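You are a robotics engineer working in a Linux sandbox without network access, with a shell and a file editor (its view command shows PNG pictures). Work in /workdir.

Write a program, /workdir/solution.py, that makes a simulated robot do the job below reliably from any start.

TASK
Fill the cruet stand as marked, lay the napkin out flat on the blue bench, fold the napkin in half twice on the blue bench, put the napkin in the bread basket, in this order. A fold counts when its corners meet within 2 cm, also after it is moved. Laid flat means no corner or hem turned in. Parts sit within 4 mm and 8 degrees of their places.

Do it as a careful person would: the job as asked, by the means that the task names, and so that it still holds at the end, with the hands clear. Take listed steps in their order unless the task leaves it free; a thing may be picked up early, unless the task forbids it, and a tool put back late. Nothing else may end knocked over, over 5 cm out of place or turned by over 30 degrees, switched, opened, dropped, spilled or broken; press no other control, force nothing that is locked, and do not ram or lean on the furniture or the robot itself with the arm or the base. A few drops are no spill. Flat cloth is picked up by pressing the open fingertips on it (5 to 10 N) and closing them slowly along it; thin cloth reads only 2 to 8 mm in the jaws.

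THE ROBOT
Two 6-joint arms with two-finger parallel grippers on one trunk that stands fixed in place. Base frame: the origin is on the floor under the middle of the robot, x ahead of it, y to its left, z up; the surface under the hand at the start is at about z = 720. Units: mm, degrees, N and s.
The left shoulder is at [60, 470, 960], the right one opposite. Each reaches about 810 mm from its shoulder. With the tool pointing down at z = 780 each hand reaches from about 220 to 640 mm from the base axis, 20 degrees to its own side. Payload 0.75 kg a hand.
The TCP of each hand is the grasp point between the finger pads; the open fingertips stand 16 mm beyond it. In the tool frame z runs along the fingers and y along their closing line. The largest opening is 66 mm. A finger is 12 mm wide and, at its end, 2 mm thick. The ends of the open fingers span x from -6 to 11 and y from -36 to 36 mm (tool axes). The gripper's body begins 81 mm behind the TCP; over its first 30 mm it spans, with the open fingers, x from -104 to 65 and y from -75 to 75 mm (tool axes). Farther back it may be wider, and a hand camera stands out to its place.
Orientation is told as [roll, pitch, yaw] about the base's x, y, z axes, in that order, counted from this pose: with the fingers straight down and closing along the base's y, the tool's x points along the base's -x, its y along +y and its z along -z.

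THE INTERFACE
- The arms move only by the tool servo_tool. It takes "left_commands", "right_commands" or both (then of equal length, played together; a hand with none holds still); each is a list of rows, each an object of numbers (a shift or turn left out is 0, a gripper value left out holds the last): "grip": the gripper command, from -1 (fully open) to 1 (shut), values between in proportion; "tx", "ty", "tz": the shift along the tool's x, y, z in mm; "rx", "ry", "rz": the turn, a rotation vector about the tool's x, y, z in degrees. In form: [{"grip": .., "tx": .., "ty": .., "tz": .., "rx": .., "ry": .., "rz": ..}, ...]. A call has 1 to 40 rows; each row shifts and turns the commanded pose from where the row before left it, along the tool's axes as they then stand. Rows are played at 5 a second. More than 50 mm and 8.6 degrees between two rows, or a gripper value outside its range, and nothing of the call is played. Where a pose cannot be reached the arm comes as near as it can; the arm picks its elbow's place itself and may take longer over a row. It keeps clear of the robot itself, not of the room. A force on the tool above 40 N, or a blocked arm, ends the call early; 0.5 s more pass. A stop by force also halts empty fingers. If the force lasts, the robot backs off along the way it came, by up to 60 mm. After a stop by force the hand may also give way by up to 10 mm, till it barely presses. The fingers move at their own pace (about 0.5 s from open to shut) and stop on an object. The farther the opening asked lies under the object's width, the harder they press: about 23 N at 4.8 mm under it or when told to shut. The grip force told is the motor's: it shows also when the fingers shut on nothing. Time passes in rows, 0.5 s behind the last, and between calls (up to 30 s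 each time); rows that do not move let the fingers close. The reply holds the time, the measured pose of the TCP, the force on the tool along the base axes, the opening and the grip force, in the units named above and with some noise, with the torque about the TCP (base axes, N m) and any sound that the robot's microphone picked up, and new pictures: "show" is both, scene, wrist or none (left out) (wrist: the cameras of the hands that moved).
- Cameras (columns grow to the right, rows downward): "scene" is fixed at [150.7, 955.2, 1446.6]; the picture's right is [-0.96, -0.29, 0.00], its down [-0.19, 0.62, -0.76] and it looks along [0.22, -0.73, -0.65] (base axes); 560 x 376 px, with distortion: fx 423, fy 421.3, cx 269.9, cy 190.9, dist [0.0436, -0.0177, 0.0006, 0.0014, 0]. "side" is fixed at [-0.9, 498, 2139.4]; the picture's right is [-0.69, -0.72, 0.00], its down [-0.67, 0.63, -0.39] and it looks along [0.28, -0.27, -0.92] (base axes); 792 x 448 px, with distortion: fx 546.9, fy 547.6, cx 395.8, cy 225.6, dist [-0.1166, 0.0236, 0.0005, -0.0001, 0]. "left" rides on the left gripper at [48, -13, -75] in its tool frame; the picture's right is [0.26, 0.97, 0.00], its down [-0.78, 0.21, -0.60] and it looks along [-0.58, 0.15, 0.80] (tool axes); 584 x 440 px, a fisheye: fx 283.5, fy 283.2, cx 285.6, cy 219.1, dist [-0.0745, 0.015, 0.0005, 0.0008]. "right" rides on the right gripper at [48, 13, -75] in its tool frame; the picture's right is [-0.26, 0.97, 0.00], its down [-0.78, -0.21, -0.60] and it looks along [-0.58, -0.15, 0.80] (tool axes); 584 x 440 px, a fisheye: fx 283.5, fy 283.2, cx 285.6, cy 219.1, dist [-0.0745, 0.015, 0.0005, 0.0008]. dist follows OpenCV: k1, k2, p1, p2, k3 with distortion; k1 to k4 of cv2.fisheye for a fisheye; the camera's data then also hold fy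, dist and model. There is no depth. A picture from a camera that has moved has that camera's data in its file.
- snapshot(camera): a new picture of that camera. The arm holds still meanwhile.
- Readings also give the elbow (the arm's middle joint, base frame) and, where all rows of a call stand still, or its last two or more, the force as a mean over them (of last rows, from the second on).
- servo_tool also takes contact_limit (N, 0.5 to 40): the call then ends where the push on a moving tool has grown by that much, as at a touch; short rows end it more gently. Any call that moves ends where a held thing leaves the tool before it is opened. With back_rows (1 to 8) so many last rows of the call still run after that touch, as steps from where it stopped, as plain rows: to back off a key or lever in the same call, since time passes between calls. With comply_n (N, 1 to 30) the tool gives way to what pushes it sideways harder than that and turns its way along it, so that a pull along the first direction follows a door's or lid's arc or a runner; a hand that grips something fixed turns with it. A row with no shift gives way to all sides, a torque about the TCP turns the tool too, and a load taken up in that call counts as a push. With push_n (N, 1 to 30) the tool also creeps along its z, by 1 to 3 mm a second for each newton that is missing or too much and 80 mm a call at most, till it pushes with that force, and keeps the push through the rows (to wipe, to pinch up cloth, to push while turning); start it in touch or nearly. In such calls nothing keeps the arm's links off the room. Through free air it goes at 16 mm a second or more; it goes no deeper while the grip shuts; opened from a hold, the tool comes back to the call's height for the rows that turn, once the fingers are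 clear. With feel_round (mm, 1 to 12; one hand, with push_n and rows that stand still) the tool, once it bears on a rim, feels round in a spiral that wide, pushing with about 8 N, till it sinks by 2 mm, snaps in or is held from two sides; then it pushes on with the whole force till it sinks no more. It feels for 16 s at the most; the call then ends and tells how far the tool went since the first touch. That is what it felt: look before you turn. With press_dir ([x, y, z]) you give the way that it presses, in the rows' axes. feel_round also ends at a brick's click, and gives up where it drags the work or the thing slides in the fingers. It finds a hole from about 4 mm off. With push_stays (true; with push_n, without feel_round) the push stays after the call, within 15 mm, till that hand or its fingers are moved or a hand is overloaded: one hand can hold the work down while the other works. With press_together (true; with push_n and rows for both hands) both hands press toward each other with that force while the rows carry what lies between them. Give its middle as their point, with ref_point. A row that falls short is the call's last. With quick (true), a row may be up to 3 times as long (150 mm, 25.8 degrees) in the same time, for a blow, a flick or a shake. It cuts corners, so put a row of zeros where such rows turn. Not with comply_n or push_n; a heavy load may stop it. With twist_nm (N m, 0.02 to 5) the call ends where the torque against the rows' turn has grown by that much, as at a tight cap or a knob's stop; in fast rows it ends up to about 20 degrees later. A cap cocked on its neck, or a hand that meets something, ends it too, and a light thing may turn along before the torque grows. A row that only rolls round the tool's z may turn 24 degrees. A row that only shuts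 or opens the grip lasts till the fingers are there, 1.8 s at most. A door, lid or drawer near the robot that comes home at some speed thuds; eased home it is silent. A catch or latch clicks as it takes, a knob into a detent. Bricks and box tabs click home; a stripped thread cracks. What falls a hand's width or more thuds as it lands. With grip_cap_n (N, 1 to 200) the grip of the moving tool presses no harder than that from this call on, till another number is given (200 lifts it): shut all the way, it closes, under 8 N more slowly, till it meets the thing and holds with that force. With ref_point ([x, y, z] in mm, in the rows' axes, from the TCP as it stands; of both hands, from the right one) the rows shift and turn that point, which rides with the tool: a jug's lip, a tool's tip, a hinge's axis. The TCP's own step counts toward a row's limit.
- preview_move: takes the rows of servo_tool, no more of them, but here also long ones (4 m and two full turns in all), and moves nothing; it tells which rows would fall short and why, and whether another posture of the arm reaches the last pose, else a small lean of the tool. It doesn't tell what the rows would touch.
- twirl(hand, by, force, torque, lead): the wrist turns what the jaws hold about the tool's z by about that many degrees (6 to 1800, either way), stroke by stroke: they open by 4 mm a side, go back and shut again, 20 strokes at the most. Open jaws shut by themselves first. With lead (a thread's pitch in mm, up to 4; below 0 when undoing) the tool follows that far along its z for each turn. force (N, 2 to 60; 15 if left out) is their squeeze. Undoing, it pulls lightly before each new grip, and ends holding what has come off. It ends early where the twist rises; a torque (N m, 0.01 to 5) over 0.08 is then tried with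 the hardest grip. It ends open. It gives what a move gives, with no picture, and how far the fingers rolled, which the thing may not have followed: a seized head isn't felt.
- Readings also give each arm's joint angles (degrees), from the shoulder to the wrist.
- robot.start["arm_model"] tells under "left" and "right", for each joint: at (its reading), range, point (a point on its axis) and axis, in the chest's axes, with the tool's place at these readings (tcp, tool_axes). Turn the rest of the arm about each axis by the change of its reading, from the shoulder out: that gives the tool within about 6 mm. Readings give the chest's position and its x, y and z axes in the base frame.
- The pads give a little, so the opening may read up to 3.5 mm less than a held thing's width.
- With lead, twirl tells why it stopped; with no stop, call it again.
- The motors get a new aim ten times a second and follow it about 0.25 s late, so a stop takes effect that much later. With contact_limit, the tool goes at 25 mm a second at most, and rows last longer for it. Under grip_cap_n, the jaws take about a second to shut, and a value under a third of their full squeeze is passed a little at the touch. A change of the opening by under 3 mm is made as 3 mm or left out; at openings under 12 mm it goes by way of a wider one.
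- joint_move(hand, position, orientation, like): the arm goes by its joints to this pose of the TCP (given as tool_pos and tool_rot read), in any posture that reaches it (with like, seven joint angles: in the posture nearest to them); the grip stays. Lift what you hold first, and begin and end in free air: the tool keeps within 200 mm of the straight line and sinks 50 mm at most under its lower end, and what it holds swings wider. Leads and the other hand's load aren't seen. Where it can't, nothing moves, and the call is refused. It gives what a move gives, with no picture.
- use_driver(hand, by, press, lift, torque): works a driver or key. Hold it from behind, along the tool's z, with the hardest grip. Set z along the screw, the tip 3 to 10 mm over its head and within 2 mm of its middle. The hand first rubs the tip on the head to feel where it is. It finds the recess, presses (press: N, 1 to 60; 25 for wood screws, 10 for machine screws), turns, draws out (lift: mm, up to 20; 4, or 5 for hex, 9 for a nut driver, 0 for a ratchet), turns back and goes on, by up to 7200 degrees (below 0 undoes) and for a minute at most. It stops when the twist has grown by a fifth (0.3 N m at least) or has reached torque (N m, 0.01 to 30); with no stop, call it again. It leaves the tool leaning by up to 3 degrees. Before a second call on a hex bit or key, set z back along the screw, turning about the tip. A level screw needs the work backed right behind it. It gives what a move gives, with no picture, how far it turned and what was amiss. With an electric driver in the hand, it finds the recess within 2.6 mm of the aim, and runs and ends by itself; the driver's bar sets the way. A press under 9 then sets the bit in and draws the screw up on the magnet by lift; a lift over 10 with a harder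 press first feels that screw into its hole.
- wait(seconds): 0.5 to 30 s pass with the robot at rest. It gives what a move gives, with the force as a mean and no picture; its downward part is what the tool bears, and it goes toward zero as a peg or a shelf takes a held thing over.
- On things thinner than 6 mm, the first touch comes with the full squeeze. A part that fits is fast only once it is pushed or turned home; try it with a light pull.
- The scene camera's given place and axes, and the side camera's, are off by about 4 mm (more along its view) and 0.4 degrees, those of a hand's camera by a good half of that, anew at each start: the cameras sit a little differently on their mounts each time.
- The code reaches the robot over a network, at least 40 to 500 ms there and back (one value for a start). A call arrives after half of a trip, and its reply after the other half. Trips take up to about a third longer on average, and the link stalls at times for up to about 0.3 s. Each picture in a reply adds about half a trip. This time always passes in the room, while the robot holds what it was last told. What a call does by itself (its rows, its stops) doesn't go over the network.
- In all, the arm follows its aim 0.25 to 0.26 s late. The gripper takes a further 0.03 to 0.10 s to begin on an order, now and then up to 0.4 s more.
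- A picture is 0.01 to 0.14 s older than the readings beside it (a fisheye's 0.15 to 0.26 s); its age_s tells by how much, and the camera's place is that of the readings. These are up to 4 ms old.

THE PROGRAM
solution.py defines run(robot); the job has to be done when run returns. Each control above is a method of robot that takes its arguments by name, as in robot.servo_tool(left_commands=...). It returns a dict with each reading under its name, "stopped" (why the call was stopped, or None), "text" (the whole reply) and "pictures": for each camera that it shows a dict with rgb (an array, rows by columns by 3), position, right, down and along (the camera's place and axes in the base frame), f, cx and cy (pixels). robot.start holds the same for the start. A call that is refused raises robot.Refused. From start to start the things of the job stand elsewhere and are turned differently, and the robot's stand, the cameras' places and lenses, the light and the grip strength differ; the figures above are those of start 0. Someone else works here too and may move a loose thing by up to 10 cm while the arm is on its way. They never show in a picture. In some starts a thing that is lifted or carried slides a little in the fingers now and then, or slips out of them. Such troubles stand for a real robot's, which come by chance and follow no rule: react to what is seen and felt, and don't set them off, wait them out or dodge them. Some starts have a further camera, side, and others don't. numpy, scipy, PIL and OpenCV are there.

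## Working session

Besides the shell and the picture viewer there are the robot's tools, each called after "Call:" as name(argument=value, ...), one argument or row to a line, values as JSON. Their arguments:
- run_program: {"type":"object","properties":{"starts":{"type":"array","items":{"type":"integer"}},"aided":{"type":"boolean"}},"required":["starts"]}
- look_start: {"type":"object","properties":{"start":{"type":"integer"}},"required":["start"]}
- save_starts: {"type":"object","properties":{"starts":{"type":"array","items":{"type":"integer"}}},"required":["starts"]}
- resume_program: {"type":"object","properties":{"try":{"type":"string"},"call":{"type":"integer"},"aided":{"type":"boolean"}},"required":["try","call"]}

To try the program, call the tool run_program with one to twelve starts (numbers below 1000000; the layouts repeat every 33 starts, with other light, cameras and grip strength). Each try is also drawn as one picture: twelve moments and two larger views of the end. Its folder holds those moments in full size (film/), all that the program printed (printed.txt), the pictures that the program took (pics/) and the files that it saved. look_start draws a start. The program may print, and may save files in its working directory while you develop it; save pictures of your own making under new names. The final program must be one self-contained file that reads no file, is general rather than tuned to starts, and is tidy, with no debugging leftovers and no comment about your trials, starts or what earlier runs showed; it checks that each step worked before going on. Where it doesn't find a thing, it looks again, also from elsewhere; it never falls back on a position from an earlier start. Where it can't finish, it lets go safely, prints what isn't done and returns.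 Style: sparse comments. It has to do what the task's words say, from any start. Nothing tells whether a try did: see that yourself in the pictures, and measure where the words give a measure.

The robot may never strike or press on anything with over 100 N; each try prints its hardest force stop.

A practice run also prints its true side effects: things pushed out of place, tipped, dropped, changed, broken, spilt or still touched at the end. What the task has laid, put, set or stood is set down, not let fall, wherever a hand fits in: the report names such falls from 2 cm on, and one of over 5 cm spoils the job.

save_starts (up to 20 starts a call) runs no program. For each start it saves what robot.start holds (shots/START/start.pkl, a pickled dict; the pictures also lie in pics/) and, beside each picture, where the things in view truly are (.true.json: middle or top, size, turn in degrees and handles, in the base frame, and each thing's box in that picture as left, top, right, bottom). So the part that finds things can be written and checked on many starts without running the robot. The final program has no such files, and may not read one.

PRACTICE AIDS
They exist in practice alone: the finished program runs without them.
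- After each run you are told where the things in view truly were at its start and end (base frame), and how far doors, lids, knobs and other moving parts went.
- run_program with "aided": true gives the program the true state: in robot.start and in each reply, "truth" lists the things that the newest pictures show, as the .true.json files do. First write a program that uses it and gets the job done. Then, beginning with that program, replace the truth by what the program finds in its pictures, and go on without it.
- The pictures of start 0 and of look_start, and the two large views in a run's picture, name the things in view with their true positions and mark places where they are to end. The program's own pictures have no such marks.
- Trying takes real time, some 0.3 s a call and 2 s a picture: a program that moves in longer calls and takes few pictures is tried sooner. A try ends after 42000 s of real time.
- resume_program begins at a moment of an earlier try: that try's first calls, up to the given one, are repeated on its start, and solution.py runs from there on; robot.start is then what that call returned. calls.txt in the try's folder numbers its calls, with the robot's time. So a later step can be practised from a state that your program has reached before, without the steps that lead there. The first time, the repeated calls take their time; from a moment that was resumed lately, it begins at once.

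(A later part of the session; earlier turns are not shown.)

```bash
cd /workdir/dev; cat parts/10_base.py parts/60_napkin.py
```

```text
"""Fills the cruet stand, spreads the napkin, folds it twice and lays it in the bread basket."""
import contextlib
import functools
import itertools
import re

import cv2
import numpy as np
from scipy import ndimage
from scipy.optimize import least_squares
from scipy.spatial import cKDTree
from scipy.spatial.transform import Rotation

BENCH_Z = 720.0
UP = np.array([0.0, 0.0, 1.0])
SOFTNESS = np.array([0.33, 0.2, 0.15, 0.4, 0.4, 0.4])  # degrees a newton metre
TOOL_DOWN = np.diag([-1.0, 1.0, -1.0])


class Unfinished(Exception):
    """The job cannot be carried on."""


class Mishap(Exception):
    """A move went wrong; the step can be begun again."""


# ---------------------------------------------------------------- geometry

def turn(vector):
    return Rotation.from_rotvec(np.radians(vector)).as_matrix()


def turn_of(matrix):
    return np.degrees(Rotation.from_matrix(matrix).as_rotvec())


def about_z(angle):
    c, s = np.cos(np.radians(angle)), np.sin(np.radians(angle))
    return np.array([[c, -s, 0], [s, c, 0], [0, 0, 1.0]])


def about_y(angle):
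    c, s = np.cos(np.radians(angle)), np.sin(np.radians(angle))
    return np.array([[c, 0, s], [0, 1.0, 0], [-s, 0, c]])


def tool_axes(angles):
    roll, pitch, yaw = angles
    c, s = np.cos(np.radians(roll)), np.sin(np.radians(roll))
    return about_z(yaw) @ about_y(pitch) @ np.array([[1.0, 0, 0], [0, c, -s], [0, s, c]]) @ TOOL_DOWN


def tool_angles(axes):
    return Rotation.from_matrix(axes @ TOOL_DOWN).as_euler("xyz", degrees=True)


def wrap(angle):
    return (angle + 180) % 360 - 180


def norm(vector):
    return np.linalg.norm(vector, axis=-1)


def unit(vector):
    vector = np.asarray(vector, float)
    return vector / (norm(vector)[..., None] + 1e-12)


def heading(vector):
    return np.degrees(np.arctan2(vector[1], vector[0]))


def toward(angle):
    return np.array([np.cos(np.radians(angle)), np.sin(np.radians(angle))])


def at_height(points, z):
    points = np.asarray(points, float)[..., :2]
    return np.concatenate([points, np.full(points.shape[:-1] + (1,), z)], -1)


def raised(pose, height):
    return np.asarray(pose, float) + [0, 0, height, 0, 0, 0]


# ---------------------------------------------------------------- cameras

class View:
    """A picture with its camera's pose; a hand's picture follows that arm's calibration."""

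    def __init__(self, picture, arm=None):
        self.rgb = np.asarray(picture["rgb"])
        self.focal = np.array([picture["f"], picture.get("fy", picture["f"])], float)
        self.middle = np.array([picture["cx"], picture["cy"]], float)
        self.dist = np.array(picture.get("dist", np.zeros(5)), float)
        self.fisheye = picture.get("model") == "fisheye"
        axes = np.array([picture["right"], picture["down"], picture["along"]], float).T
        self.told = np.array(picture["position"], float), Rotation.from_matrix(axes).as_matrix()
        self.arm = arm
        self.position, self.axes = self.told
        if arm:
            self.joints, self.width = arm.joints.copy(), arm.width
            self.told_tool = arm.forward(self.joints)
            self.update()

    def pose_with(self, errors):
        p0, r0 = self.told_tool
        p1, r1 = self.arm.frame(self.joints, errors)
        return (p1 + r1 @ (r0.T @ (self.told[0] - p0) + errors[6:9]),
                r1 @ turn(errors[9:12]) @ r0.T @ self.told[1])

    def update(self):
        if self.arm:
            self.position, self.axes = self.pose_with(self.arm.errors)
            self.tool = self.arm.frame(self.joints)
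        return self

    def project(self, points, pose=None):
        position, axes = pose or (self.position, self.axes)
        local = (np.asarray(points, float) - position) @ axes
        xy, z, k = local[..., :2], local[..., 2:], self.dist
        if self.fisheye:
            radius = norm(xy)[..., None] + 1e-9
            angle = np.minimum(np.arctan2(radius, z), 1.6)
            s = angle ** 2
            flat = xy / radius * angle * (1 + s * (k[0] + s * (k[1] + s * (k[2] + s * k[3]))))
        else:
            xy = np.clip(xy / np.maximum(z, 1), -1.6, 1.6)
            s = np.sum(xy ** 2, -1, keepdims=True)
            flat = (xy * (1 + s * (k[0] + s * (k[1] + s * k[4])))
                    + 2 * xy.prod(-1, keepdims=True) * k[[2, 3]] + (s + 2 * xy ** 2) * k[[3, 2]])
        return flat * self.focal + self.middle

    def rays(self, pixels):
        flat = (np.asarray(pixels, float) - self.middle) / self.focal
        k, seen = self.dist, norm(flat)[..., None] + 1e-9
        true = seen
        for _ in range(8):
            s = true ** 2
            true = seen / (1 + s * (k[0] + s * (k[1] + (s * (k[2] + s * k[3]) if self.fisheye else 0))))
        angle = true if self.fisheye else np.arctan(true)
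        return np.concatenate([flat / seen * np.sin(angle), np.cos(angle)], -1) @ self.axes.T

    def on_plane(self, pixels, z):
        rays = self.rays(pixels)
        return self.position + rays * ((z - self.position[2]) / np.minimum(rays[..., 2:], -1e-3))


def sample(image, pixels, border=0):
    grid = np.asarray(pixels, np.float32)
    shape = grid.shape[:-1]
    count = int(np.prod(shape))
    flat = np.zeros((-(-count // 1024) * 1024, 2), np.float32)
    flat[:count] = grid.reshape(-1, 2)
    values = cv2.remap(image, flat.reshape(-1, 1024, 2), None, cv2.INTER_LINEAR, borderValue=(border,) * 4)
    return values.reshape((-1,) + image.shape[2:])[:count].reshape(shape + image.shape[2:])


def disc(radius):
    return cv2.getStructuringElement(cv2.MORPH_ELLIPSE, (2 * int(radius) + 1,) * 2)


class Grid:
    """A level raster: rows run along x, columns along y."""

    def __init__(self, low, high, step):
        self.low, self.step = np.array(low, float), step
        self.shape = tuple(np.ceil((np.array(high) - self.low) / step).astype(int))
        self.points = self.point(np.stack(np.indices(self.shape), -1))

    def point(self, cell):
        return self.low + np.asarray(cell) * self.step

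    def cell(self, point):
        return (np.asarray(point)[..., :2] - self.low) / self.step

    def read(self, image, points, border=0):
        return sample(image, self.cell(points)[..., ::-1], border)


# ---------------------------------------------------------------- arms

class Arm:
    """Poses are true ones, as [x, y, z, roll, pitch, yaw] with the yaw not wrapped."""

    def __init__(self, start, name):
        self.name, self.side = name, 1 if name == "left" else -1
        model, used = start["arm_model"][name], [0, 1, 3, 4, 5, 6]
        points = np.array(model["point"])[used] + start["chest position"]
        self.shoulder = points[1]
        self.upper, self.fore = norm(points[2] - points[1]), norm(points[4] - points[2])
        self.hand = norm(np.array(model["tcp"]) + start["chest position"] - points[4])
        self.crank = np.degrees(np.arccos(self.fore / self.upper))
        self.limits = np.array(model["range"])[used]
        self.errors = np.zeros(15)  # joint zeros, the camera's shift and turn on its mount, the shoulder's shift
        self.grip = -1.0
        self.read(start)
        self.command = self.joints - self.lag(self.joints)[0]
        self.goal = self.pose()

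    def read(self, reply):
        self.force = np.array(reply[self.name + "_force"], float)
        self.width = reply[self.name + "_grip_width"]
        told = np.array(reply[self.name + "_joint angles"], float)[[0, 1, 3, 4, 5, 6]]
        fine = self.inverse(np.array(reply[self.name + "_tool_pos"]),
                            tool_axes(reply[self.name + "_tool_rot"]), told)[0]
        self.joints = fine if np.abs(fine - told).max() < 0.5 else told

    def forward(self, q):
        base = about_z(-self.side * q[0])
        fore = base @ about_y(q[1] + q[2])
        axes = fore @ about_z(-self.side * q[3]) @ about_y(q[4]) @ about_z(-self.side * q[5])
        elbow = self.shoulder + self.upper * (base @ about_y(q[1] + self.crank))[:, 2]
        return elbow + self.fore * fore[:, 2] + self.hand * axes[:, 2], axes

    def inverse(self, position, axes, near):
        """Joint angles for a pose, and how many degrees the elbow is from being stretched."""
        wrist = position - self.hand * axes[:, 2] - self.shoulder
        span, azimuth = norm(wrist), heading(wrist)
        cosine = (span ** 2 - self.upper ** 2 - self.fore ** 2) / (2 * self.upper * self.fore)
        bend = np.arccos(np.clip(cosine, -1, 1))
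        lift = np.degrees(np.arctan2(norm(wrist[:2]), wrist[2])
                          - np.arctan2(self.fore * np.sin(bend), self.upper + self.fore * np.cos(bend)))
        bend = np.degrees(bend)
        rest = (about_z(azimuth) @ about_y(lift + bend)).T @ axes
        first, last = heading(rest[:, 2]), heading([-rest[2, 0], rest[2, 1]])
        middle = np.degrees(np.arccos(np.clip(rest[2, 2], -1, 1)))
        options = np.array([[-self.side * azimuth, lift - self.crank, bend + self.crank,
                             -self.side * (first + flip), middle * (1 - flip / 90), -self.side * (last + flip)]
                            for flip in (0, 180)])
        options = near + wrap(options - near)
        q = options[np.argmin(np.abs(options - near)[:, 3:].sum(1))]
        return q, bend - 10 if cosine < 1 else -10 - 100 * (cosine - 1)

    def posture(self, pose, most_twist=100):
        """The usual joint angles for a pose, with the wrist bent downward and its roll told by the yaw."""
        roll = self.side * (pose[5] - heading(pose[:2] - self.shoulder[:2]))
        q, spare = self.solve(pose, np.array([0, 0, 90, 0, 80, roll]))
        if wrap(q[4]) < 0 or abs(q[3]) > 60:
            twist = wrap(q[3] + 180 * (wrap(q[4]) < 0))
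            q, spare = self.solve(pose, np.array([0, 0, 90, twist, 60, roll - twist]))
        return q, min(spare, q[4] - 12, most_twist - abs(q[3]))

    def frame(self, joints=None, errors=None):
        errors = self.errors if errors is None else errors
        position, axes = self.forward((self.joints if joints is None else joints) + errors[:6])
        return position + errors[12:], axes

    def solve(self, pose, near):
        """The readings at which the tool truly has this pose, and how many degrees the joints have to spare."""
        q, spare = self.inverse(pose[:3] - self.errors[12:], tool_axes(pose[3:]), near + self.errors[:6])
        # a stretched elbow may come back bent the wrong way
        q = q - self.errors[:6] + max(0, self.crank + 12 - q[2]) * np.array([0, -0.5, 1, 0, -0.5, 0])
        return q, min(spare, (q - self.limits[:, 0]).min(), (self.limits[:, 1] - q).min(), q[2] - self.crank - 10)

    def pose(self, joints=None):
        joints = self.joints if joints is None else joints
        position, axes = self.frame(joints)
        angles = tool_angles(axes)
        expected = self.side * (joints[5] - joints[0])
        angles[2] = expected + wrap(angles[2] - expected)
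        return np.r_[position, angles]

    def lag(self, q):
        """How far the soft joints sag from their command, and how far friction lets them trail it."""
        sines = np.sin(np.radians([q[1] + self.crank, q[1] + q[2], q[1] + q[2] + q[4]]))
        elbow = 3.0 * sines[1] + 0.65 * sines[2]
        shoulder = 5.4 * sines[0] + elbow
        return (np.array([0, 0.2 * shoulder, 0.12 * elbow, 0, 0, 0]),
                np.array([0.18, 0.5 + 0.11 * abs(shoulder), 0.45, 0.15, 0.25, 0.18]))

    def give(self, force):
        """How far a force on the fingers shifts and turns the tool."""
        here, axes = self.frame()
        slopes = np.array([self.frame(self.joints + step)[0] - here for step in np.eye(6)])
        there, bent = self.frame(self.joints + SOFTNESS * (slopes @ force) * 0.0573)
        return np.r_[there - here, wrap(tool_angles(bent) - tool_angles(axes))]

    def drag(self):
        """Where each joint stands in its friction band: 1 when it is being drawn upward, -1 downward."""
        sag, friction = self.lag(self.joints)
        return (self.command + sag - self.joints) / friction

    def assume(self, drag):
        sag, friction = self.lag(self.joints)
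        self.command = self.joints - sag + drag * friction

    def rows(self, poses, grips):
        """Servo rows that lead through the poses; with each, its joint command and how the joints then move."""
        q, drag = self.joints, np.clip(self.drag(), -1, 1)
        position, axes = self.forward(self.command)
        rows, states, run = [], [], np.zeros(6)
        for pose, grip in zip(poses, grips):
            step = self.solve(pose, q)[0] - q
            q, drag = q + step, np.clip(drag + step / 0.06, -1, 1)
            run = np.where(run * step > 0, run, 0) + step
            sag, friction = self.lag(q)
            aim, aim_axes = self.forward(q - sag + drag * friction)
            shift, twist = axes.T @ (aim - position), turn_of(axes.T @ aim_axes)
            shift, twist = shift * min(1, 49.5 / (norm(shift) + 1e-9)), twist * min(1, 8.5 / (norm(twist) + 1e-9))
            position, axes = position + axes @ shift, axes @ turn(twist)
            rows.append(dict(zip(("tx", "ty", "tz", "rx", "ry", "rz", "grip"), map(float, [*shift, *twist, grip]))))
            states.append((self.inverse(position, axes, q)[0], run))
        return rows, states


def grip_for(width):
    return float(np.clip(1 - width / 33.0, -1, 1))


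class Rig:
    def __init__(self, robot):
        self.robot = robot
        self.left, self.right = Arm(robot.start, "left"), Arm(robot.start, "right")
        self.arms = [self.left, self.right]
        self.fixed = [name for name in ("side", "scene") if name in robot.start["pictures"]]
        self.rested = True

    def other(self, arm):
        return self.right if arm is self.left else self.left

    def note(self, reply):
        self.reply, self.rested = reply, False
        for arm in self.arms:
            arm.read(reply)
        return reply["stopped"]

    def play(self, paths, grips=None, pressing=False, **options):
        """Plays equally long lists of poses, one a row; returns why it was stopped, or None."""
        first, count = 0, len(next(iter(paths.values())))
        grips = {arm: np.broadcast_to((grips or {}).get(arm, arm.grip), count) for arm in paths}
        while first < count:
            last = first + int(np.ceil((count - first) / np.ceil((count - first) / 40)))
            commands, states = {}, {}
            for arm, path in paths.items():
                commands[arm.name + "_commands"], states[arm] = arm.rows(path[first:last], grips[arm][first:last])
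            stopped = self.note(self.robot.servo_tool(**commands, **options))
            cut = re.search(r"(?:the arm can:|stopped in) row (\d+)", self.reply["text"])
            if cut:
                last = min(last, first + max(1, int(cut[1])))
            for arm, path in paths.items():
                (arm.command, run), arm.goal = states[arm][last - first - 1], np.array(path[last - 1])
                arm.grip = float(grips[arm][last - 1])
                if stopped or cut and norm(arm.pose()[:3] - arm.goal[:3]) > 12:
                    arm.command, arm.goal = arm.joints - arm.lag(arm.joints)[0], arm.pose()
                elif not pressing:
                    known = np.where(np.abs(run) > 1, np.sign(run), 0)
                    arm.assume(np.clip(arm.drag(), np.where(known > 0, 0.8, -1.2), np.where(known < 0, -0.8, 1.2)))
            # bunched cloth that settles in the jaws is told as lost
            if stopped and not ("left the tool" in stopped and all(1 < arm.width < 12 for arm in paths)):
                return stopped
            if any(norm(arm.goal[:3] - path[last - 1][:3]) > 60 for arm, path in paths.items()):
                return "out of reach"
            first = last
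        return None

    def move(self, routes, speed=170, grips=None, **options):
        """Moves the arms together along straight lines through their waypoints."""
        routes = {arm: np.vstack([arm.goal, np.atleast_2d(route)]) for arm, route in routes.items()}
        paths = {arm: [] for arm in routes}
        for leg in range(len(next(iter(routes.values()))) - 1):
            steps = np.array([route[leg + 1] - route[leg] for route in routes.values()])
            count = int(max(norm(steps[:, :3]).max() / (speed / 5), norm(steps[:, 3:]).max() / 7)) + 1
            for (arm, route), step in zip(routes.items(), steps):
                paths[arm] += [route[leg] + step * (k + 1) / count for k in range(count)]
        return self.play(paths, grips, **options)

    def travel(self, routes, speed=170, grips=None):
        stopped = self.move(routes, speed, grips)
        if stopped:
            raise Mishap("an arm was stopped on its way: " + stopped)

    def settle(self, arms, within=1.0, tries=4):
        for _ in range(tries):
            off = [arm for arm in arms if norm(arm.pose()[:3] - arm.goal[:3]) > within]
            if not off:
                break
            self.play({arm: [arm.goal] for arm in off})

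    def set_grip(self, grips, rows=2, **options):
        commands = {}
        for arm, grip in grips.items():
            commands[arm.name + "_commands"] = [{"grip": float(g)} for g in np.linspace(arm.grip, grip, rows + 1)[1:]]
            arm.grip = grip
        return self.note(self.robot.servo_tool(**commands, **options))

    def wait(self, seconds):
        self.note(self.robot.wait(seconds=seconds))
        self.rested = True

    def look(self, camera):
        arm = camera if isinstance(camera, Arm) else None
        if arm and not self.rested:
            self.wait(0.5)
        name = arm.name if arm else camera
        return View(self.robot.snapshot(camera=name)["pictures"][name], arm)


# ---------------------------------------------------------------- seeing the napkin

SIDE = 330.0
BLUNT = 29.0  # a tip that is wider than this is turned in
CHECK = 29.3  # the period of the checks; the napkin's midlines are borders between stripes


def hues(rgb):
    """Redness against green, and warmth against blue."""
    r, g, b = np.moveaxis(rgb, -1, 0) + 4
    return (r - g) / (r + g), (r - b) / (r + b), (g - b) / (g + b)


def spread_out(values, known, sigma):
    """Fills a raster from its known cells."""
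    known = known.astype(np.float32)
    blur = lambda image: cv2.GaussianBlur(image, (0, 0), sigma)
    return (blur(values * known) + 1e-3 * np.median(values[known > 0])) / (blur(known) + 1e-3)


def cloth_in(view, grid, room, z):
    """For each cell: whether this picture shows cloth there, and whether it shows the cell at all."""
    points = at_height(grid.points, z)
    pixels = view.project(points)
    rgb = sample(smooth(view, 0.5), pixels)
    hidden = room.hidden(view, 4)
    paint_hull(hidden, view, on_stand(room.stand, box_surface((-85, 85), (-70, 70), (-26, 0), 200)))
    shown = (sample(hidden, pixels, 1) == 0) & (room.before_ledge(points) > 6) & (points[..., 0] > room.front + 3)
    red, warm, yellow = hues(rgb)
    checks = shown & (red > 0.24) & (yellow < 0.4 * red) & (rgb[..., 0] > 45)
    checks = cv2.morphologyEx(checks.astype(np.uint8), cv2.MORPH_OPEN, disc(2 / grid.step))
    if checks.sum() * grid.step ** 2 < 200:
        return np.zeros(grid.shape, bool), shown, red
    distance = ndimage.distance_transform_edt(checks == 0) * grid.step
    near = shown & (distance < 18) & (warm > -0.08)
    whites = near & (red < np.percentile(red[near], 25))
    white, tint = np.median(warm[whites]), np.median(yellow[whites])
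    bench = spread_out(warm, shown & (distance > 30) & (warm < white - 0.03), 12 / grid.step)
    cloth = shown & (distance < 45) & (warm > (white + bench) / 2) & (yellow < tint + 0.06 + 0.3 * np.maximum(red, 0))
    return cloth, shown, red


class Corner:
    """A tip of the outline; trueness tells how well it and its checks match a flat corner of the napkin."""

    def __init__(self, napkin, index):
        outline = napkin.outline
        self.tip = outline[index]
        near = napkin.inner[norm(napkin.inner - self.tip) < 55]
        self.inward = heading(near.mean(0) - self.tip)
        self.opening = len(near) * 9 / (np.pi * 55 ** 2) * 360
        fits = [self.match(napkin, self.inward + turned) for turned in range(-16, 17, 4)]
        self.trueness, point, inward = max(fits, key=lambda fit: fit[0])
        if self.trueness > 0.55:
            self.tip, self.inward = point, inward

    def match(self, napkin, inward):
        axes = np.array([toward(inward - 45), toward(inward + 45)])
        steps = np.arange(-27, 80, 2.0)
        points = self.tip + np.stack(np.meshgrid(steps, steps, indexing="ij"), -1) @ axes
        cloth, red = (napkin.grid.read(image, points) for image in (napkin.mask.astype(np.float32), napkin.red))
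        u, v = np.meshgrid(*[np.arange(-15, 64, 2.0)] * 2, indexing="ij")
        inside = ((u > 0) & (v > 0)).astype(np.float32)
        total = lambda image, weight: cv2.matchTemplate(image, weight.astype(np.float32), cv2.TM_CCORR)
        wrong = (inside.sum() - total(cloth, inside) + total(cloth, 1 - inside)) / inside.sum()
        spread = np.sqrt(np.maximum(total(red ** 2, inside) - total(red, inside) ** 2 / inside.sum(), 1e-3))
        checks = sum(np.abs(total(red, unit((inside * np.sin(2 * np.pi * (w - SIDE / 2) / CHECK)).ravel()).reshape(u.shape)))
                     for w in (u, v)) / spread / np.sqrt(2)
        score = checks - 2 * wrong
        cell = np.array(np.unravel_index(np.argmax(score), score.shape))
        return score.max(), self.tip + (2 * cell - 12) @ axes, inward


class Napkin:
    """The napkin's outline on the bench, from pictures taken at different places."""

    def __init__(self, views, room, z=BENCH_Z + 3):
        self.grid = grid = Grid((150, -560), (780, 480), 1.0)
        self.views = views  # dev
        masks, shown, reds = map(np.array, zip(*(cloth_in(view, grid, room, z) for view in views)))
        self.sights = list(zip(reds, shown))
        mask = (masks.any(0) & (masks | ~shown).all(0)).astype(np.uint8)
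        mask = cv2.morphologyEx(cv2.morphologyEx(mask, cv2.MORPH_CLOSE, disc(2)), cv2.MORPH_OPEN, disc(2))
        contours = cv2.findContours(mask, cv2.RETR_EXTERNAL, cv2.CHAIN_APPROX_NONE)[0]
        self.area = max(map(cv2.contourArea, contours), default=0)
        if self.area:
            contour = max(contours, key=cv2.contourArea)
            self.mask = cv2.drawContours(np.zeros_like(mask), [contour], 0, 1, -1)
            self.outline = grid.point(contour[:, 0, ::-1])
            self.inner = grid.points[::3, ::3][self.mask[::3, ::3] > 0]
            self.middle = self.inner.mean(0)
            nearness = shown / np.array([norm(at_height(grid.points, z) - view.position) ** 6 for view in views])
            self.red = ((reds * nearness).sum(0) / (nearness.sum(0) + 1e-30)).astype(np.float32)

    def corners(self):
        kernel = disc(28).astype(np.float32)
        filled = self.grid.read(cv2.filter2D(self.mask.astype(np.float32), -1, kernel / kernel.sum()), self.outline)
        tips = (filled < 0.42) & (filled <= ndimage.minimum_filter1d(filled, 61, mode="wrap"))
        return [Corner(self, index) for index in np.flatnonzero(tips & ~np.roll(tips, 1))]

    def frame(self):
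        """The corners of the four straight lines that bound the outline best, counterclockwise."""
        box = cv2.boxPoints(cv2.minAreaRect(self.outline.astype(np.float32))).astype(float)
        box = box[np.argsort([heading(point - self.middle) for point in box])]
        for _ in range(3):
            lines = []
            for a, b in zip(box, np.roll(box, -1, 0)):
                along, across = (self.outline - a) @ unit(b - a), (self.outline - a) @ toward(heading(b - a) + 90)
                near = (np.abs(along - norm(b - a) / 2) < norm(b - a) / 2 - 15) & (np.abs(across) < 30)
                if near.sum() < 20:
                    return box
                *way, x, y = cv2.fitLine(self.outline[near].astype(np.float32), cv2.DIST_L2, 0, 0.01, 0.01).ravel()
                lines.append([way[1], -way[0], way[0] * y - way[1] * x])
            meets = np.cross(np.roll(lines, 1, 0), lines)
            box = meets[:, :2] / meets[:, 2:]
        return box

    @property
    def upright(self):
        """The frame's corners: far left, near left, near right, far right."""
        return np.roll(self.frame, -np.argmax(self.frame @ [1, 1]), 0)

    @property
    def sides(self):
        return norm(np.roll(self.frame, -1, 0) - self.frame)

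    def stripe_way(self, about):
        """The direction of the stripes that run near a given one."""
        core = cv2.erode(self.mask, disc(10))[::3, ::3] > 0
        angles = heading(about) + np.arange(-7, 7.1, 0.2)
        strength = np.zeros(len(angles))
        for red, shown in self.sights:
            used = core & shown[::3, ::3]
            points, values = self.grid.points[::3, ::3][used], red[::3, ::3][used]
            bands = (points @ toward(heading(about) + 90) // (2 * CHECK)).astype(int)
            waves = np.exp(2j * np.pi / CHECK * points @ toward(angles + 90))
            for band in np.unique(bands):
                strength += np.abs((values[bands == band] - values.mean()) @ waves[bands == band])
        return toward(angles[np.argmax(strength)])

    def shear(self):
        """By how many degrees the weave is out of square; positive where the frame's first corner is acute."""
        a, b, c, d = self.frame
        return np.degrees(np.arcsin(self.stripe_way(b - a + c - d) @ self.stripe_way(d - a + c - b)))

    def tips(self):
        """For each corner of the frame: the outline's farthest point, the way into the cloth, and how blunt it is."""
        tips = []
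        for corner, before, after in zip(self.frame, np.roll(self.frame, 1, 0), np.roll(self.frame, -1, 0)):
            inward = unit(unit(before - corner) + unit(after - corner))
            depth = self.outline @ inward
            front = self.outline[depth < depth.min() + 5]
            across = front @ toward(heading(inward) + 90)
            middle = (front[np.argmin(across)] + front[np.argmax(across)]) / 2
            tips.append((middle + (depth.min() - middle @ inward) * inward, inward, np.ptp(across)))
        return tips

    @property
    def tip_gaps(self):
        return norm(self.outline[:, None] - self.frame).min(0)

    @property
    def dents(self):
        """How far the outline strays inside and outside its frame."""
        depths = [cv2.pointPolygonTest(self.frame.astype(np.float32), tuple(map(float, point)), True) for point in self.outline[::3]]
        return max(depths), -min(depths)

    def tucks(self, least, most):
        """The tips of a nearly open napkin that are so blunt."""
        return [tip for tip in self.tips if least <= tip[2] < most] if self.area > 0.65 * SIDE ** 2 else []

    def is_open(self):
        """Whether all four tips show, though there may be rucks."""
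        return (self.area > 0.88 * SIDE ** 2 and self.sides.min() > SIDE - 45 and not self.tucks(BLUNT, 999)
                and max(self.dents) < 20)

    def is_flat(self):
        return (self.is_open() and self.area > 0.975 * SIDE ** 2 and self.sides.min() > SIDE - 15
                and self.tip_gaps.max() < 15 and max(self.dents) < 14 and abs(self.shear) < 2)

    def end_widths(self):
        """How wide a strip that runs away from the robot is near its two ends."""
        _, _, near, far = self.upright
        along, across = (self.inner - near) @ unit(far - near), (self.outline - near) @ toward(heading(far - near) + 90)
        places = (self.outline - near) @ unit(far - near)
        return np.array([np.ptp(across[np.abs(places - end) < 40]) for end in (along.min(), along.max())])

    def is_strip(self):
        """Whether it lies folded once, lengthwise away from the robot, with no layer standing out."""
        left, _, right, _ = norm(np.roll(self.upright, -1, 0) - self.upright)
        return (self.area > 0.46 * SIDE ** 2 and min(left, right) > SIDE - 14 and right - left < 13
                and self.end_widths().max() < 175 and self.tip_gaps.max() < 14 and max(self.dents) < 12)

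    def is_square(self):
        return (self.area > 0.225 * SIDE ** 2 and self.sides.max() < 181 and self.tip_gaps.max() < 18
                and max(self.dents) < 14)

    def stripes(self, point, way):
        """The stripes that cross a line through a point, as a wave's amplitude and phase there."""
        along, across = np.arange(-58, 58.1, 2.0), np.arange(-12, 18, 2.0)
        inward = toward(heading(way) + 90)
        inward *= np.sign(inward @ (self.middle - point))
        profile = self.grid.read(self.red, point + along[:, None, None] * way + across[:, None] * inward).mean(1)
        return np.sum((profile - profile.mean()) * np.hanning(len(along)) * np.exp(2j * np.pi * along / CHECK))

    def midline(self, inset, most):
        """Points on the line that halves the napkin, inside its left and its right edge, told by the checks."""
        first = np.argmax(self.frame[:, 1] + np.roll(self.frame[:, 1], -1))
        a, b, c, d = np.roll(self.frame, -first, 0)
        ends, ways = np.array([a + b, c + d]) / 2, unit(np.array([b - a, c - d]))
        points = ends + inset * unit(ends[::-1] - ends)
        waves = np.array([self.stripes(point, way) for point, way in zip(points, ways)])
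        shifts = np.angle(waves * -1j * np.sign(waves.sum().imag)) / (2 * np.pi) * CHECK
        print("midline", shifts, np.abs(waves))
        return points + np.clip(shifts, -most, most)[:, None] * ways
```

```bash
cd /workdir/dev; cat parts/70_cloth.py
```

```text
# ---------------------------------------------------------------- handling the napkin

BITE = 45.0
INSET = 15.5
HANG = 285.0
HEM = 15.0
BACK, DRAG = 16.0, 24.0
FLIP_SPIN = 45.0


class Hold:
    """A pinch at a point; its fingers close along a heading, which leads into the cloth."""

    def __init__(self, arm, point, inward, yaw, pitch, width=BITE):
        self.arm, self.point, self.inward = arm, np.asarray(point, float), inward
        self.yaw, self.pitch, self.width = yaw, pitch, width
        self.spin, self.last_pitch = 0, pitch
        self.shut = self.point + width / 2 * toward(inward)

    def pose(self, xy, height=0, spin=0, pitch=None):
        yaw = self.yaw + spin
        axes = tool_axes([0, self.pitch if pitch is None else pitch, yaw])
        return tipped(at_height(xy, TOUCH_Z + height), axes, yaw)

    def carried(self, xy, height, spin=0, pitch=None):
        return leaned(self.arm, self.pose(xy, height, spin, pitch))


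class Hands:
    def __init__(self, rig, survey):
        self.rig, self.survey, self.room = rig, survey, survey.room
        self.width, self.chance = BITE, np.random.default_rng(0)

    def look(self, target):
        arms = self.rig.arms
        self.rig.travel({arm: [within_reach(arm, raised(arm.goal, max(0, 930 - arm.goal[2])), 3),
                               self.survey.overview(arm, target)] for arm in arms}, 220, {arm: -1 for arm in arms})
        return [self.rig.look(arm) for arm in arms]

    def see(self, tag="look"):
        for target in ([430.0, 0], [400.0, -150], [400.0, 150]):
            napkin = Napkin(self.look(np.array(target)), self.room)
            if napkin.area > 0.08 * SIDE ** 2:
                self.debug(tag, napkin)
                return napkin
        raise Unfinished("the napkin was not found")

    def level_pitches(self, arm, xy, yaw, width):
        """The tilts at which both fingertips can be set on a point, the least first."""
        for pitch in sorted(range(-48, 49, 6), key=abs):
            pose = tipped(at_height(xy, TOUCH_Z), tool_axes([0, pitch, yaw]), yaw)
            if in_reach(arm, pose, 4) and self.room.clearance(arm, pose, width) > 5:
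                yield pitch

    def holds(self, arm, point, inward, width=BITE, leeway=(0,), tilts=1):
        """Possible pinches at a point, with their costs, the cheapest first."""
        radial, found = heading(point - arm.shoulder[:2]), []
        for off, flip in itertools.product(leeway, (0, 180)):
            yaw = radial + wrap(inward + off - 90 + flip - radial)
            for pitch in itertools.islice(self.level_pitches(arm, point, yaw, width), tilts):
                cost = abs(off) + 0.7 * abs(pitch) + 0.1 * abs(yaw - radial)
                found.append((cost, Hold(arm, point, inward + off, yaw, pitch, width)))
        return sorted(found, key=lambda entry: entry[0])

    def pairs(self, options):
        """Pinches for both hands that leave each other room."""
        for pair in sorted(itertools.product(*options), key=lambda pair: pair[0][0] + pair[1][0]):
            holds = [hold for _, hold in pair]
            if between_hands(self.rig.arms, [hold.pose(hold.point) for hold in holds], holds[0].width) > 30:
                yield holds

    def touch_down(self, poses, force=7):
        """Lowers the fingertips till both bear on what is under them; returns the goals that keep them so."""
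        pushes = {arm: arm.give(-(force[arm] if isinstance(force, dict) else force) * UP) for arm in poses}
        goals = {arm: pose + pushes[arm] for arm, pose in poses.items()}
        for _ in range(6):
            self.rig.move({arm: [goal] for arm, goal in goals.items()}, 40, pressing=True)
            done = True
            for arm, pose in poses.items():
                now = arm.pose()
                held, roll = now[2] - goals[arm][2], pose[3] - now[3]
                if held < -0.6 * pushes[arm][2]:
                    goals[arm][2], done = now[2] + pushes[arm][2], False
                if abs(roll) > 0.2:
                    goals[arm][3], done = goals[arm][3] + roll, False
            if done:
                break
        return goals

    def work_jaws(self, goals, inward, width, draw=0):
        """Shuts or opens the jaws on the bench; the finger that lies toward inward stands still, or draws back."""
        travel = max(abs(width - arm.width) for arm in goals)
        done = np.r_[np.linspace(0, 1, int(travel / 4.5) + 2)[1:], 1, 1]
        paths, grips = {}, {}
        for arm, goal in goals.items():
            closing = tool_axes(goal[3:])[:, 1]
            shift = closing * np.sign(closing[:2] @ inward[arm]) * ((arm.width - width) / 2 - draw)
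            paths[arm] = goal + done[:, None] * np.r_[shift, 0, 0, 0]
            grips[arm] = arm.grip + done * (grip_for(width) - arm.grip)
        self.rig.play(paths, grips, pressing=True)

    def unload(self, arms):
        self.rig.play({arm: [raised(arm.pose(), rise) for rise in (-2, 1, 1, 1, 3)] for arm in arms}, pressing=True)

    def lift_off(self, arms):
        self.unload(arms)
        self.rig.travel({arm: [within_reach(arm, raised(arm.pose(), 70), 3)] for arm in arms})

    def approach(self, poses, width):
        rig = self.rig
        rig.travel({arm: [within_reach(arm, raised(pose, 180) + [0, 40 * arm.side, 0, 0, 0, 0], 4), raised(pose, 60)]
                    for arm, pose in poses.items()}, 220, {arm: grip_for(width) for arm in poses})
        rig.travel({arm: [raised(pose, 12)] for arm, pose in poses.items()}, 90)

    def bite(self, poses, inward, width, force=7):
        """Presses the open fingertips on the cloth and gathers it between them."""
        self.rig.settle(list(poses), 1.5, 3)
        goals = self.touch_down(poses, force)
        self.work_jaws(goals, inward, width)
        self.unload(poses)

    def pinch(self, poses, inward, width):
        self.approach(poses, width)
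        self.bite(poses, inward, 0)
        print("pinch", [(arm.width, tip_of(arm.pose()).round(1)) for arm in poses])

    def fits(self, holds, route, width=4):
        arms = [hold.arm for hold in holds]
        return all(all(in_reach(arm, pose, 3) and self.room.clearance(arm, pose, width) > 4 for arm, pose in zip(arms, poses))
                   and (len(arms) == 1 or between_hands(arms, poses, width) > 22) for poses in route)

    def carry(self, holds, route, speed=150, **options):
        stopped = self.rig.move({hold.arm: poses for hold, poses in zip(holds, zip(*route))}, speed, **options)
        if stopped or min(hold.arm.width for hold in holds) < 0.6:
            print("lost", stopped, [hold.arm.width for hold in holds])
            raise Mishap("the napkin could not be carried")

    def put_down(self):
        """Lowers whatever cloth is still held to the bench and lets go."""
        rig = self.rig
        holding = [arm for arm in rig.arms if arm.grip > 0 and arm.width > 0.6]
        for arm in rig.arms:
            if arm not in holding:
                self.survey.go(arm, self.survey.parking(arm), 66)
        routes = {}
        for arm in holding:
            tip = tip_of(arm.pose())
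            xy = tip[:2] if len(holding) == 2 else np.array([400, 110 * arm.side])
            routes[arm] = [leaning(arm, at_height(np.maximum(xy, (290, -999)), z), arm.goal[5])
                           for z in (tip[2], TOUCH_Z + 25)]
        if routes:
            rig.move(routes, 120)
            rig.set_grip({arm: grip_for(40) for arm in holding})
            rig.travel({arm: [within_reach(arm, raised(arm.pose(), 70), 3)] for arm in holding})

    def bar(self, holds, middle, span, height, across=90, share=1):
        """Poses for both hands with their fingertips on a level line, by that share turned for laying."""
        return [hold.carried(np.asarray(middle) + hold.arm.side * span / 2 * toward(across), height, share * hold.spin,
                             hold.pitch + share * (hold.last_pitch - hold.pitch)) for hold in holds]

    def lay_route(self, holds, span, way, flip):
        """From hanging to lying; it drags the hem a little where it first touches."""
        bar = lambda x, height: self.bar(holds, [x, 0], span, height)
        lasts = range(int(min(590, self.room.ledge[0] - 75)), 500, -15) if way > 0 else range(285, 340, 10)
        for last in lasts:
            pitches = [next(self.level_pitches(hold.arm, [last, hold.arm.side * span / 2], hold.yaw + hold.spin, 25), None)
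                       for hold in holds]
            if None in pitches:
                continue
            for hold, pitch in zip(holds, pitches):
                hold.last_pitch = pitch
            for first in range(215, 260, 15) if way > 0 else range(int(min(660, self.room.ledge[0] - 25)), 540, -15):
                route = [bar(first, HANG + 15), bar(first + way * 70, HANG - 28), bar(last - way * (DRAG + 10 * flip), 30)]
                if self.fits(holds, route):
                    return route
        return None

    def land(self, holds, poses, way=0):
        """Sets the pinched tips down moving backward, so that they trail outward, and unrolls the pinch."""
        rig = self.rig
        inward = {hold.arm: toward(hold.inward + hold.spin) for hold in holds}
        back = lambda hold, pose, by, height: hold.pose(tip_of(pose)[:2] + by * inward[hold.arm], height, hold.spin,
                                                        hold.last_pitch)
        rig.settle(list(inward), 3, 2)
        self.carry(holds, [[back(hold, pose, by, height) for hold, pose in zip(holds, poses)]
                           for by, height in ((2, 18), (BACK, 3))], 40, pressing=True)
        goals = self.touch_down({hold.arm: back(hold, pose, BACK, 0) for hold, pose in zip(holds, poses)}, 4)
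        self.debug("landed")
        self.work_jaws(goals, inward, min(holds[0].width + 4, 66), BACK)
        if way:
            rig.move({arm: [arm.goal + [way * (DRAG + 3), 0, 0, 0, 0, 0]] for arm in inward}, 50, pressing=True)
        self.lift_off(inward)

    def take(self, holds):
        floor = lambda point: (BASKET_FLOOR - BENCH_Z) * self.room.in_basket(point)
        self.pinch({hold.arm: hold.pose(hold.point, floor(hold.point)) for hold in holds},
                   {hold.arm: toward(hold.inward) for hold in holds}, holds[0].width)

    def corner_holds(self, arm, corner, count=6):
        point = corner.tip + (INSET + self.width / 2) * toward(corner.inward)
        return self.holds(arm, point, corner.inward, self.width, (0, 15, -15, 30, -30, 45, -45))[:count]

    def plan_spread(self, corners, body, flip):
        arms = self.rig.arms
        way = 1 if wrap(heading(body - corners[1].tip) - heading(corners[0].tip - corners[1].tip)) > 0 else -1
        for holds in itertools.islice(self.pairs(list(map(self.corner_holds, arms, corners))), 8):
            for hold, corner in zip(holds, corners):
                hold.spin = wrap(90 + 90 * way + hold.arm.side * way * (FLIP_SPIN if flip else 45) - corner.inward)
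            if not self.lay_route(holds, 250, -way if flip else way, flip):
                continue
            line, middle = holds[0].shut - holds[1].shut, (holds[0].shut + holds[1].shut) / 2
            route = [self.bar(holds, middle + f * ([420, 0] - middle), norm(line) - 6 * f, 60 + 280 * f,
                              heading(line) + f * wrap(90 - heading(line)), f) for f in np.linspace(0, 1, 5)]
            if self.fits(holds, route):
                return holds, route, -way if flip else way, flip
        return None

    def stretch(self, holds, span):
        arms = self.rig.arms
        for want in np.arange(span + 6, 345, 12):
            self.carry(holds, [self.bar(holds, [420, 0], want, 340)], 60, pressing=True)
            span = norm(tip_of(arms[0].pose()) - tip_of(arms[1].pose()))
            if want - span > 5:
                break
        print("span", span.round(), [arm.width for arm in arms])
        return span - 2

    def spread(self, holds, route, way, flip):
        """Lifts the napkin by two tips, draws it taut between them and lays it out."""
        self.take(holds)
        self.carry(holds, route[:1], 90)
        self.carry(holds, route[1:])
        span = self.stretch(holds, norm(holds[0].shut - holds[1].shut))
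        lay = self.lay_route(holds, span, way, flip)
        if lay is None:
            raise Mishap("the napkin could not be carried")
        self.carry(holds, [[raised(pose, 30) for pose in lay[0]], lay[0]])
        self.rig.settle(self.rig.arms, 4, 2)
        self.debug("start")
        self.carry(holds, lay[1:], 120)
        self.debug("laid")
        self.land(holds, lay[-1], 0 if flip else way)

    def plan_trail(self, corner, twist):
        options = sorted((entry for arm in self.rig.arms for entry in self.corner_holds(arm, corner)), key=lambda entry: entry[0])
        for _, hold in options:
            side = hold.arm.side
            first = np.array([290.0, -150 * side])
            for last in np.array([[570, 220], [570, 180], [570, 140], [520, 140]]) * [1, side]:
                hold.spin = wrap(heading(first - last) - hold.inward + twist)
                hold.last_pitch = next(self.level_pitches(hold.arm, last, hold.yaw + hold.spin, 50), None)
                if hold.last_pitch is None:
                    continue
                above = np.array([400.0, 0])
                route = [[hold.carried(hold.shut, 60)], [hold.carried(hold.shut + 0.5 * (above - hold.shut), 300)],
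                         [hold.carried(above, 450, hold.spin / 2, 0)], [hold.carried(first, 440, hold.spin, 0)],
                         [hold.carried(first + 0.2 * (last - first), 340, hold.spin, 0)],
                         [hold.carried(last, 30, hold.spin, hold.last_pitch)]]
                if self.fits([hold], route):
                    return [hold], route
        return None

    def trail(self, holds, route):
        """Lifts the napkin by one tip till it hangs, and draws it out across the bench."""
        self.survey.park(self.rig.other(holds[0].arm))
        self.take(holds)
        self.carry(holds, route[:1], 90)
        self.carry(holds, route[1:4])
        self.debug("start")
        self.carry(holds, route[4:], 130)
        self.land(holds, route[-1])

    def open_out(self, napkin, last, flip=False, twist=0, daring=0):
        """Lays the napkin out anew, by corners far from the last points.

        With flip its other face comes up; with a twist it is laid on its edge, so that a fold falls open.
        """
        def worth(corner):
            trailing = min([norm(corner.tip - point) for point in last], default=0) > 200
            usual = np.clip(corner.trueness, 0, 0.8) + 0.3 * (corner.opening < 105) + 0.3 * trailing
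            return (1 - corner.opening / 100 if twist else usual) + daring * self.chance.random()

        worths = {corner: worth(corner) for corner in napkin.corners}
        corners = sorted(worths, key=worths.get, reverse=True)
        pairs = [(a, b) for a, b in itertools.permutations(corners[:6], 2) if 150 < norm(a.tip - b.tip) < 350]
        pairs.sort(key=lambda pair: -sum(map(worths.get, pair)) - norm(pair[0].tip - pair[1].tip) / 600
                   + abs(wrap(heading(pair[0].tip - pair[1].tip) - 90)) / 600)
        for pair in pairs if not twist and (last or napkin.area > 0.4 * SIDE ** 2) else ():
            plan = self.plan_spread(pair, napkin.middle, flip)
            if plan:
                print("spread", [(c.tip.round().tolist(), round(float(c.trueness), 2)) for c in pair], plan[2], "FLIP" * flip, self.width)  # dev
                self.spread(*plan)
                return [tip_of(arm.goal)[:2] for arm in self.rig.arms]
        for corner, turned in itertools.product(corners, (twist, -twist) if twist else (0,)):
            plan = self.plan_trail(corner, turned)
            if plan:
                print("trail", corner.tip.round(), round(corner.trueness, 2), plan[0][0].arm.name, turned, self.width)  # dev
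                self.trail(*plan)
                return [tip_of(plan[0][0].arm.goal)[:2]]
        raise Unfinished("the napkin lies where it cannot be picked up")

    def touches(self, arm, points, beside=None):
        """Ways to lead the shut fingertips through points on the bench, the most upright first."""
        radial, found = heading(np.mean(points, 0) - arm.shoulder[:2]), []
        leans = [np.zeros(3)] + [np.r_[tilt * toward(radial + 90 + way), 0]
                                 for tilt in (10, 20, 30, 40) for way in range(0, 360, 45)]
        for yaw in radial + np.array([0, 45, -45, 90, -90, 135, -135]):
            route, cost = [], 0.1 * abs(yaw - radial)
            for xy in points:
                for lean in leans:
                    pose = tipped(at_height(xy, TOUCH_Z), turn(lean) @ tool_axes([0, 0, yaw]), yaw)
                    if in_reach(arm, pose, 4) and self.room.clearance(arm, pose, 4) > 5 and (
                            beside is None or between_hands((arm, self.rig.other(arm)), (pose, beside), 4) > 15):
                        route.append(pose)
                        cost += norm(lean) / len(points)
                        break
            if len(route) == len(points):
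                found.append((cost, np.array(route)))
        return sorted(found, key=lambda entry: entry[0])

    def bear_down(self, poses, forces):
        """Sets shut fingertips on the bench; returns by how much each goal lies off its pose."""
        rig = self.rig
        rig.travel({arm: [within_reach(arm, raised(pose, 130) + [0, 40 * arm.side, 0, 0, 0, 0], 4), raised(pose, 14)]
                    for arm, pose in poses.items()},
                   200, {arm: 1 for arm in poses})
        rig.settle(list(poses), 3, 2)
        goals = self.touch_down(poses, forces)
        return {arm: goals[arm] - pose for arm, pose in poses.items()}

    def stroke(self, tracks, force=4):
        """Draws the cloth along the bench under shut fingertips, through each hand's points."""
        rig = self.rig
        options = {arm: self.touches(arm, points) for arm, points in tracks.items()}
        if not all(options.values()):
            return False
        routes = {arm: found[0][1] for arm, found in options.items()}
        offsets = self.bear_down({arm: route[0] for arm, route in routes.items()}, force)
        starts = {arm: tip_of(arm.pose()) - tip_of(route[0]) for arm, route in routes.items()}
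        rig.move({arm: route[1:] + offsets[arm] for arm, route in routes.items()}, 50, pressing=True)
        for _ in range(2):
            lags = {arm: (tip_of(route[-1]) + starts[arm] - tip_of(arm.pose()))[:2] for arm, route in routes.items()}
            print("lags", list(lags.values()))
            if max(map(norm, lags.values())) > 2:
                rig.move({arm: [arm.goal + np.r_[np.clip(lags[arm], -5, 5), 0, 0, 0, 0]] for arm in routes}, 50, pressing=True)
        self.lift_off(routes)
        return True

    def free(self, middle, across, length, depth, margin=3):
        """Whether a rectangle of bench is clear; its length runs along across."""
        local = box_surface((-length / 2, length / 2), (-depth / 2, depth / 2), (0, 0), 20)
        points = local @ about_z(across).T + at_height(middle, BENCH_Z + 10)
        return self.room.gap(points).min() > margin and points[:, 0].min() > self.room.front

    def fold_route(self, holds, end, across, ahead, drag):
        """Lifts a ridge till both halves hang, and lays them down behind it."""
        line, middle = holds[0].point - holds[1].point, (holds[0].point + holds[1].point) / 2
        span, hang = norm(line), SIDE / 2 - holds[0].width / 2
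        start = end - (hang + drag) * ahead
        if not self.free((start + end) / 2 + 10 * ahead, across, span + 2 * HEM, hang + drag + 20):
            return None
        for hold in holds:
            hold.spin = across - heading(line)
        bar = lambda at, height, share=1: self.bar(holds, at, span, height, across - (1 - share) * holds[0].spin, share)
        route = [bar(middle, 50, 0), bar(middle, hang + 45, 0)]
        route += [bar(middle + f * (start - middle), hang + 45, f) for f in (0.25, 0.5, 0.75, 1)]
        route += [bar(start, hang + 18), bar(start + (drag + 20) * ahead, hang - 25), bar(end - 10 * ahead, 20), bar(end, 8)]
        route += [bar(end + 25 * ahead, 9), bar(end + 25 * ahead, 70)]
        return route if self.fits(holds, route[::-1][:2], 22) and self.fits(holds, route[::-1][2:]) else None

    def plan_fold(self, points, width, places):
        line = heading(points[0] - points[1])
        options = [self.holds(arm, point, line + 90, width, tilts=9) for arm, point in zip(self.rig.arms, points)]
        pairs, kinds = [], set()
        for holds in self.pairs(options):
            kind = tuple(round(hold.yaw) for hold in holds)
            if kind not in kinds:
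                kinds.add(kind)
                pairs.append(holds)
        for place, holds in itertools.product(places, pairs):
            route = self.fold_route(holds, *place)
            if route:
                print("fold", place, [(round(h.yaw), h.pitch) for h in holds])
                return holds, route
        return None

    def fold(self, holds, route):
        rig, arms = self.rig, self.rig.arms
        self.pinch({hold.arm: hold.pose(hold.point) for hold in holds}, {arm: np.zeros(2) for arm in arms}, holds[0].width)
        self.debug('pinched')
        self.carry(holds, route[:2], 80)
        print([arm.width for arm in arms])
        self.carry(holds, route[2:7], 120)
        rig.settle(arms, 3, 2)
        self.debug("start")
        self.carry(holds, route[7:10], 90)
        self.debug("laid")
        rig.settle(arms, 2, 2)
        rig.set_grip({arm: grip_for(22) for arm in arms}, 2)
        rig.travel(dict(zip(arms, zip(*route[10:]))), 80)

    def first_places(self):
        places = [(abs(side) + 0.5 * abs(x - 400) + 3 * tilt + 2 * (60 - drag) + 0.3 * abs(side), x, side, tilt, far, drag)
                  for x in range(370, 461, 15) for side in range(-60, 91, 15) for tilt in (5, 15, 25, 35) for far in (1, -1)
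                  for drag in (60, 40, 25)]
        for _, x, side, tilt, far, drag in sorted(places):
            across = 90 - far * (90 - tilt)
            ahead = toward(90 + far * tilt)
            yield np.array([x, side]) + 60 * ahead, across, ahead, drag

    def smooth_out(self, napkin, way):
        """Draws the far hem outward or the near one inward, and its corners apart."""
        far_left, near_left, near_right, far_right = napkin.upright
        ends = np.array([far_left, far_right] if way > 0 else [near_left, near_right])
        along = unit(ends[0] - ends[1])
        out = way * toward(heading(along) - 90)
        starts = ends - 34 * out - 36 * np.array([along, -along])
        travel = min(35, self.room.ledge[0] - 12 - ends[:, 0].max() if way > 0 else starts[:, 0].min() - 266)
        if travel < 12:
            return False
        apart = np.clip(SIDE + 6 - norm(ends[0] - ends[1]), 0, 30) / 2
        print("smooth", way, round(travel), round(apart))
        return self.stroke({arm: [start, start + travel * out + arm.side * apart * along]
                            for arm, start in zip(self.rig.arms, starts)})

    def unfurl(self, tip, inward, blunt):
        """Pins the cloth behind a turned-in tip with one finger and wipes the tip outward with the other."""
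        start = tip + (blunt / 2 + 12) * inward
        options = [entry for arm in self.rig.arms
                   for entry in self.holds(arm, start - 30 * inward, heading(inward), 66, (0, 15, -15), 3)]
        for _, hold in sorted(options, key=lambda entry: entry[0]):
            arm, way = hold.arm, toward(hold.inward)
            axes = turn(3 * np.cross(UP, np.r_[way, 0])) @ tool_axes(hold.pose(start)[3:])
            pose = tipped(at_height(hold.point + 30 * way, TOUCH_Z), axes, hold.yaw)
            if in_reach(arm, pose, 3):
                print("unfurl", tip.round(), round(blunt), arm.name, hold.pitch, round(hold.inward - heading(inward)))
                self.survey.park(self.rig.other(arm))
                self.approach({arm: pose}, 0)
                self.rig.settle([arm], 1.5, 3)
                self.work_jaws(self.touch_down({arm: pose}, 4), {arm: way}, 66)
                self.lift_off([arm])
                return True
        return False

    def flatten(self, napkin):
        last, way, strokes, wiped, areas, misses = [], 1, 0, [], [], 0
        for step in range(60):
            napkin = self.see() if step else napkin
            if napkin.is_flat():
                return napkin
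            try:
                fresh = [tuck for tuck in napkin.tucks(26, 85) if all(norm(tuck[0] - point) > 60 for point in wiped)]
                wiped += [point for point, _, _ in fresh]
                if [tuck for tuck in fresh if self.unfurl(*tuck)]:
                    continue
                if napkin.is_open() and strokes < 3:
                    way = -way if strokes else np.sign(last[0][0] - napkin.middle[0]) if last else 1
                    strokes += 1
                    if self.smooth_out(napkin, way) or self.smooth_out(napkin, way := -way):
                        continue
                under = [point for point, _, _ in napkin.tucks(BLUNT, 62) if napkin.area > 0.93 * SIDE ** 2]
                areas.append(napkin.area / SIDE ** 2)
                stuck = len(areas) > 2 and areas[-1] < min(0.7, areas[-3] + 0.1)
                self.width = (BITE, 66, 56)[misses % 3]
                last = self.open_out(napkin, under or last, bool(under), stuck * self.chance.choice((90, -90)),
                                     0.3 * stuck + 0.3 * (misses // 2))
                strokes, wiped, misses, areas = 0, [], 0, [] if stuck else areas
            except Mishap:
                self.put_down()
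                misses, areas = misses + 1, areas[:-1]
        raise Unfinished("the napkin could not be laid flat")

    def halve(self, napkin, width=66):
        plan = self.plan_fold(napkin.midline(HEM, 14), width, self.first_places())
        if plan is None:
            raise Mishap("the napkin could not be carried")
        self.fold(*plan)
        return self.see("fold1")
```

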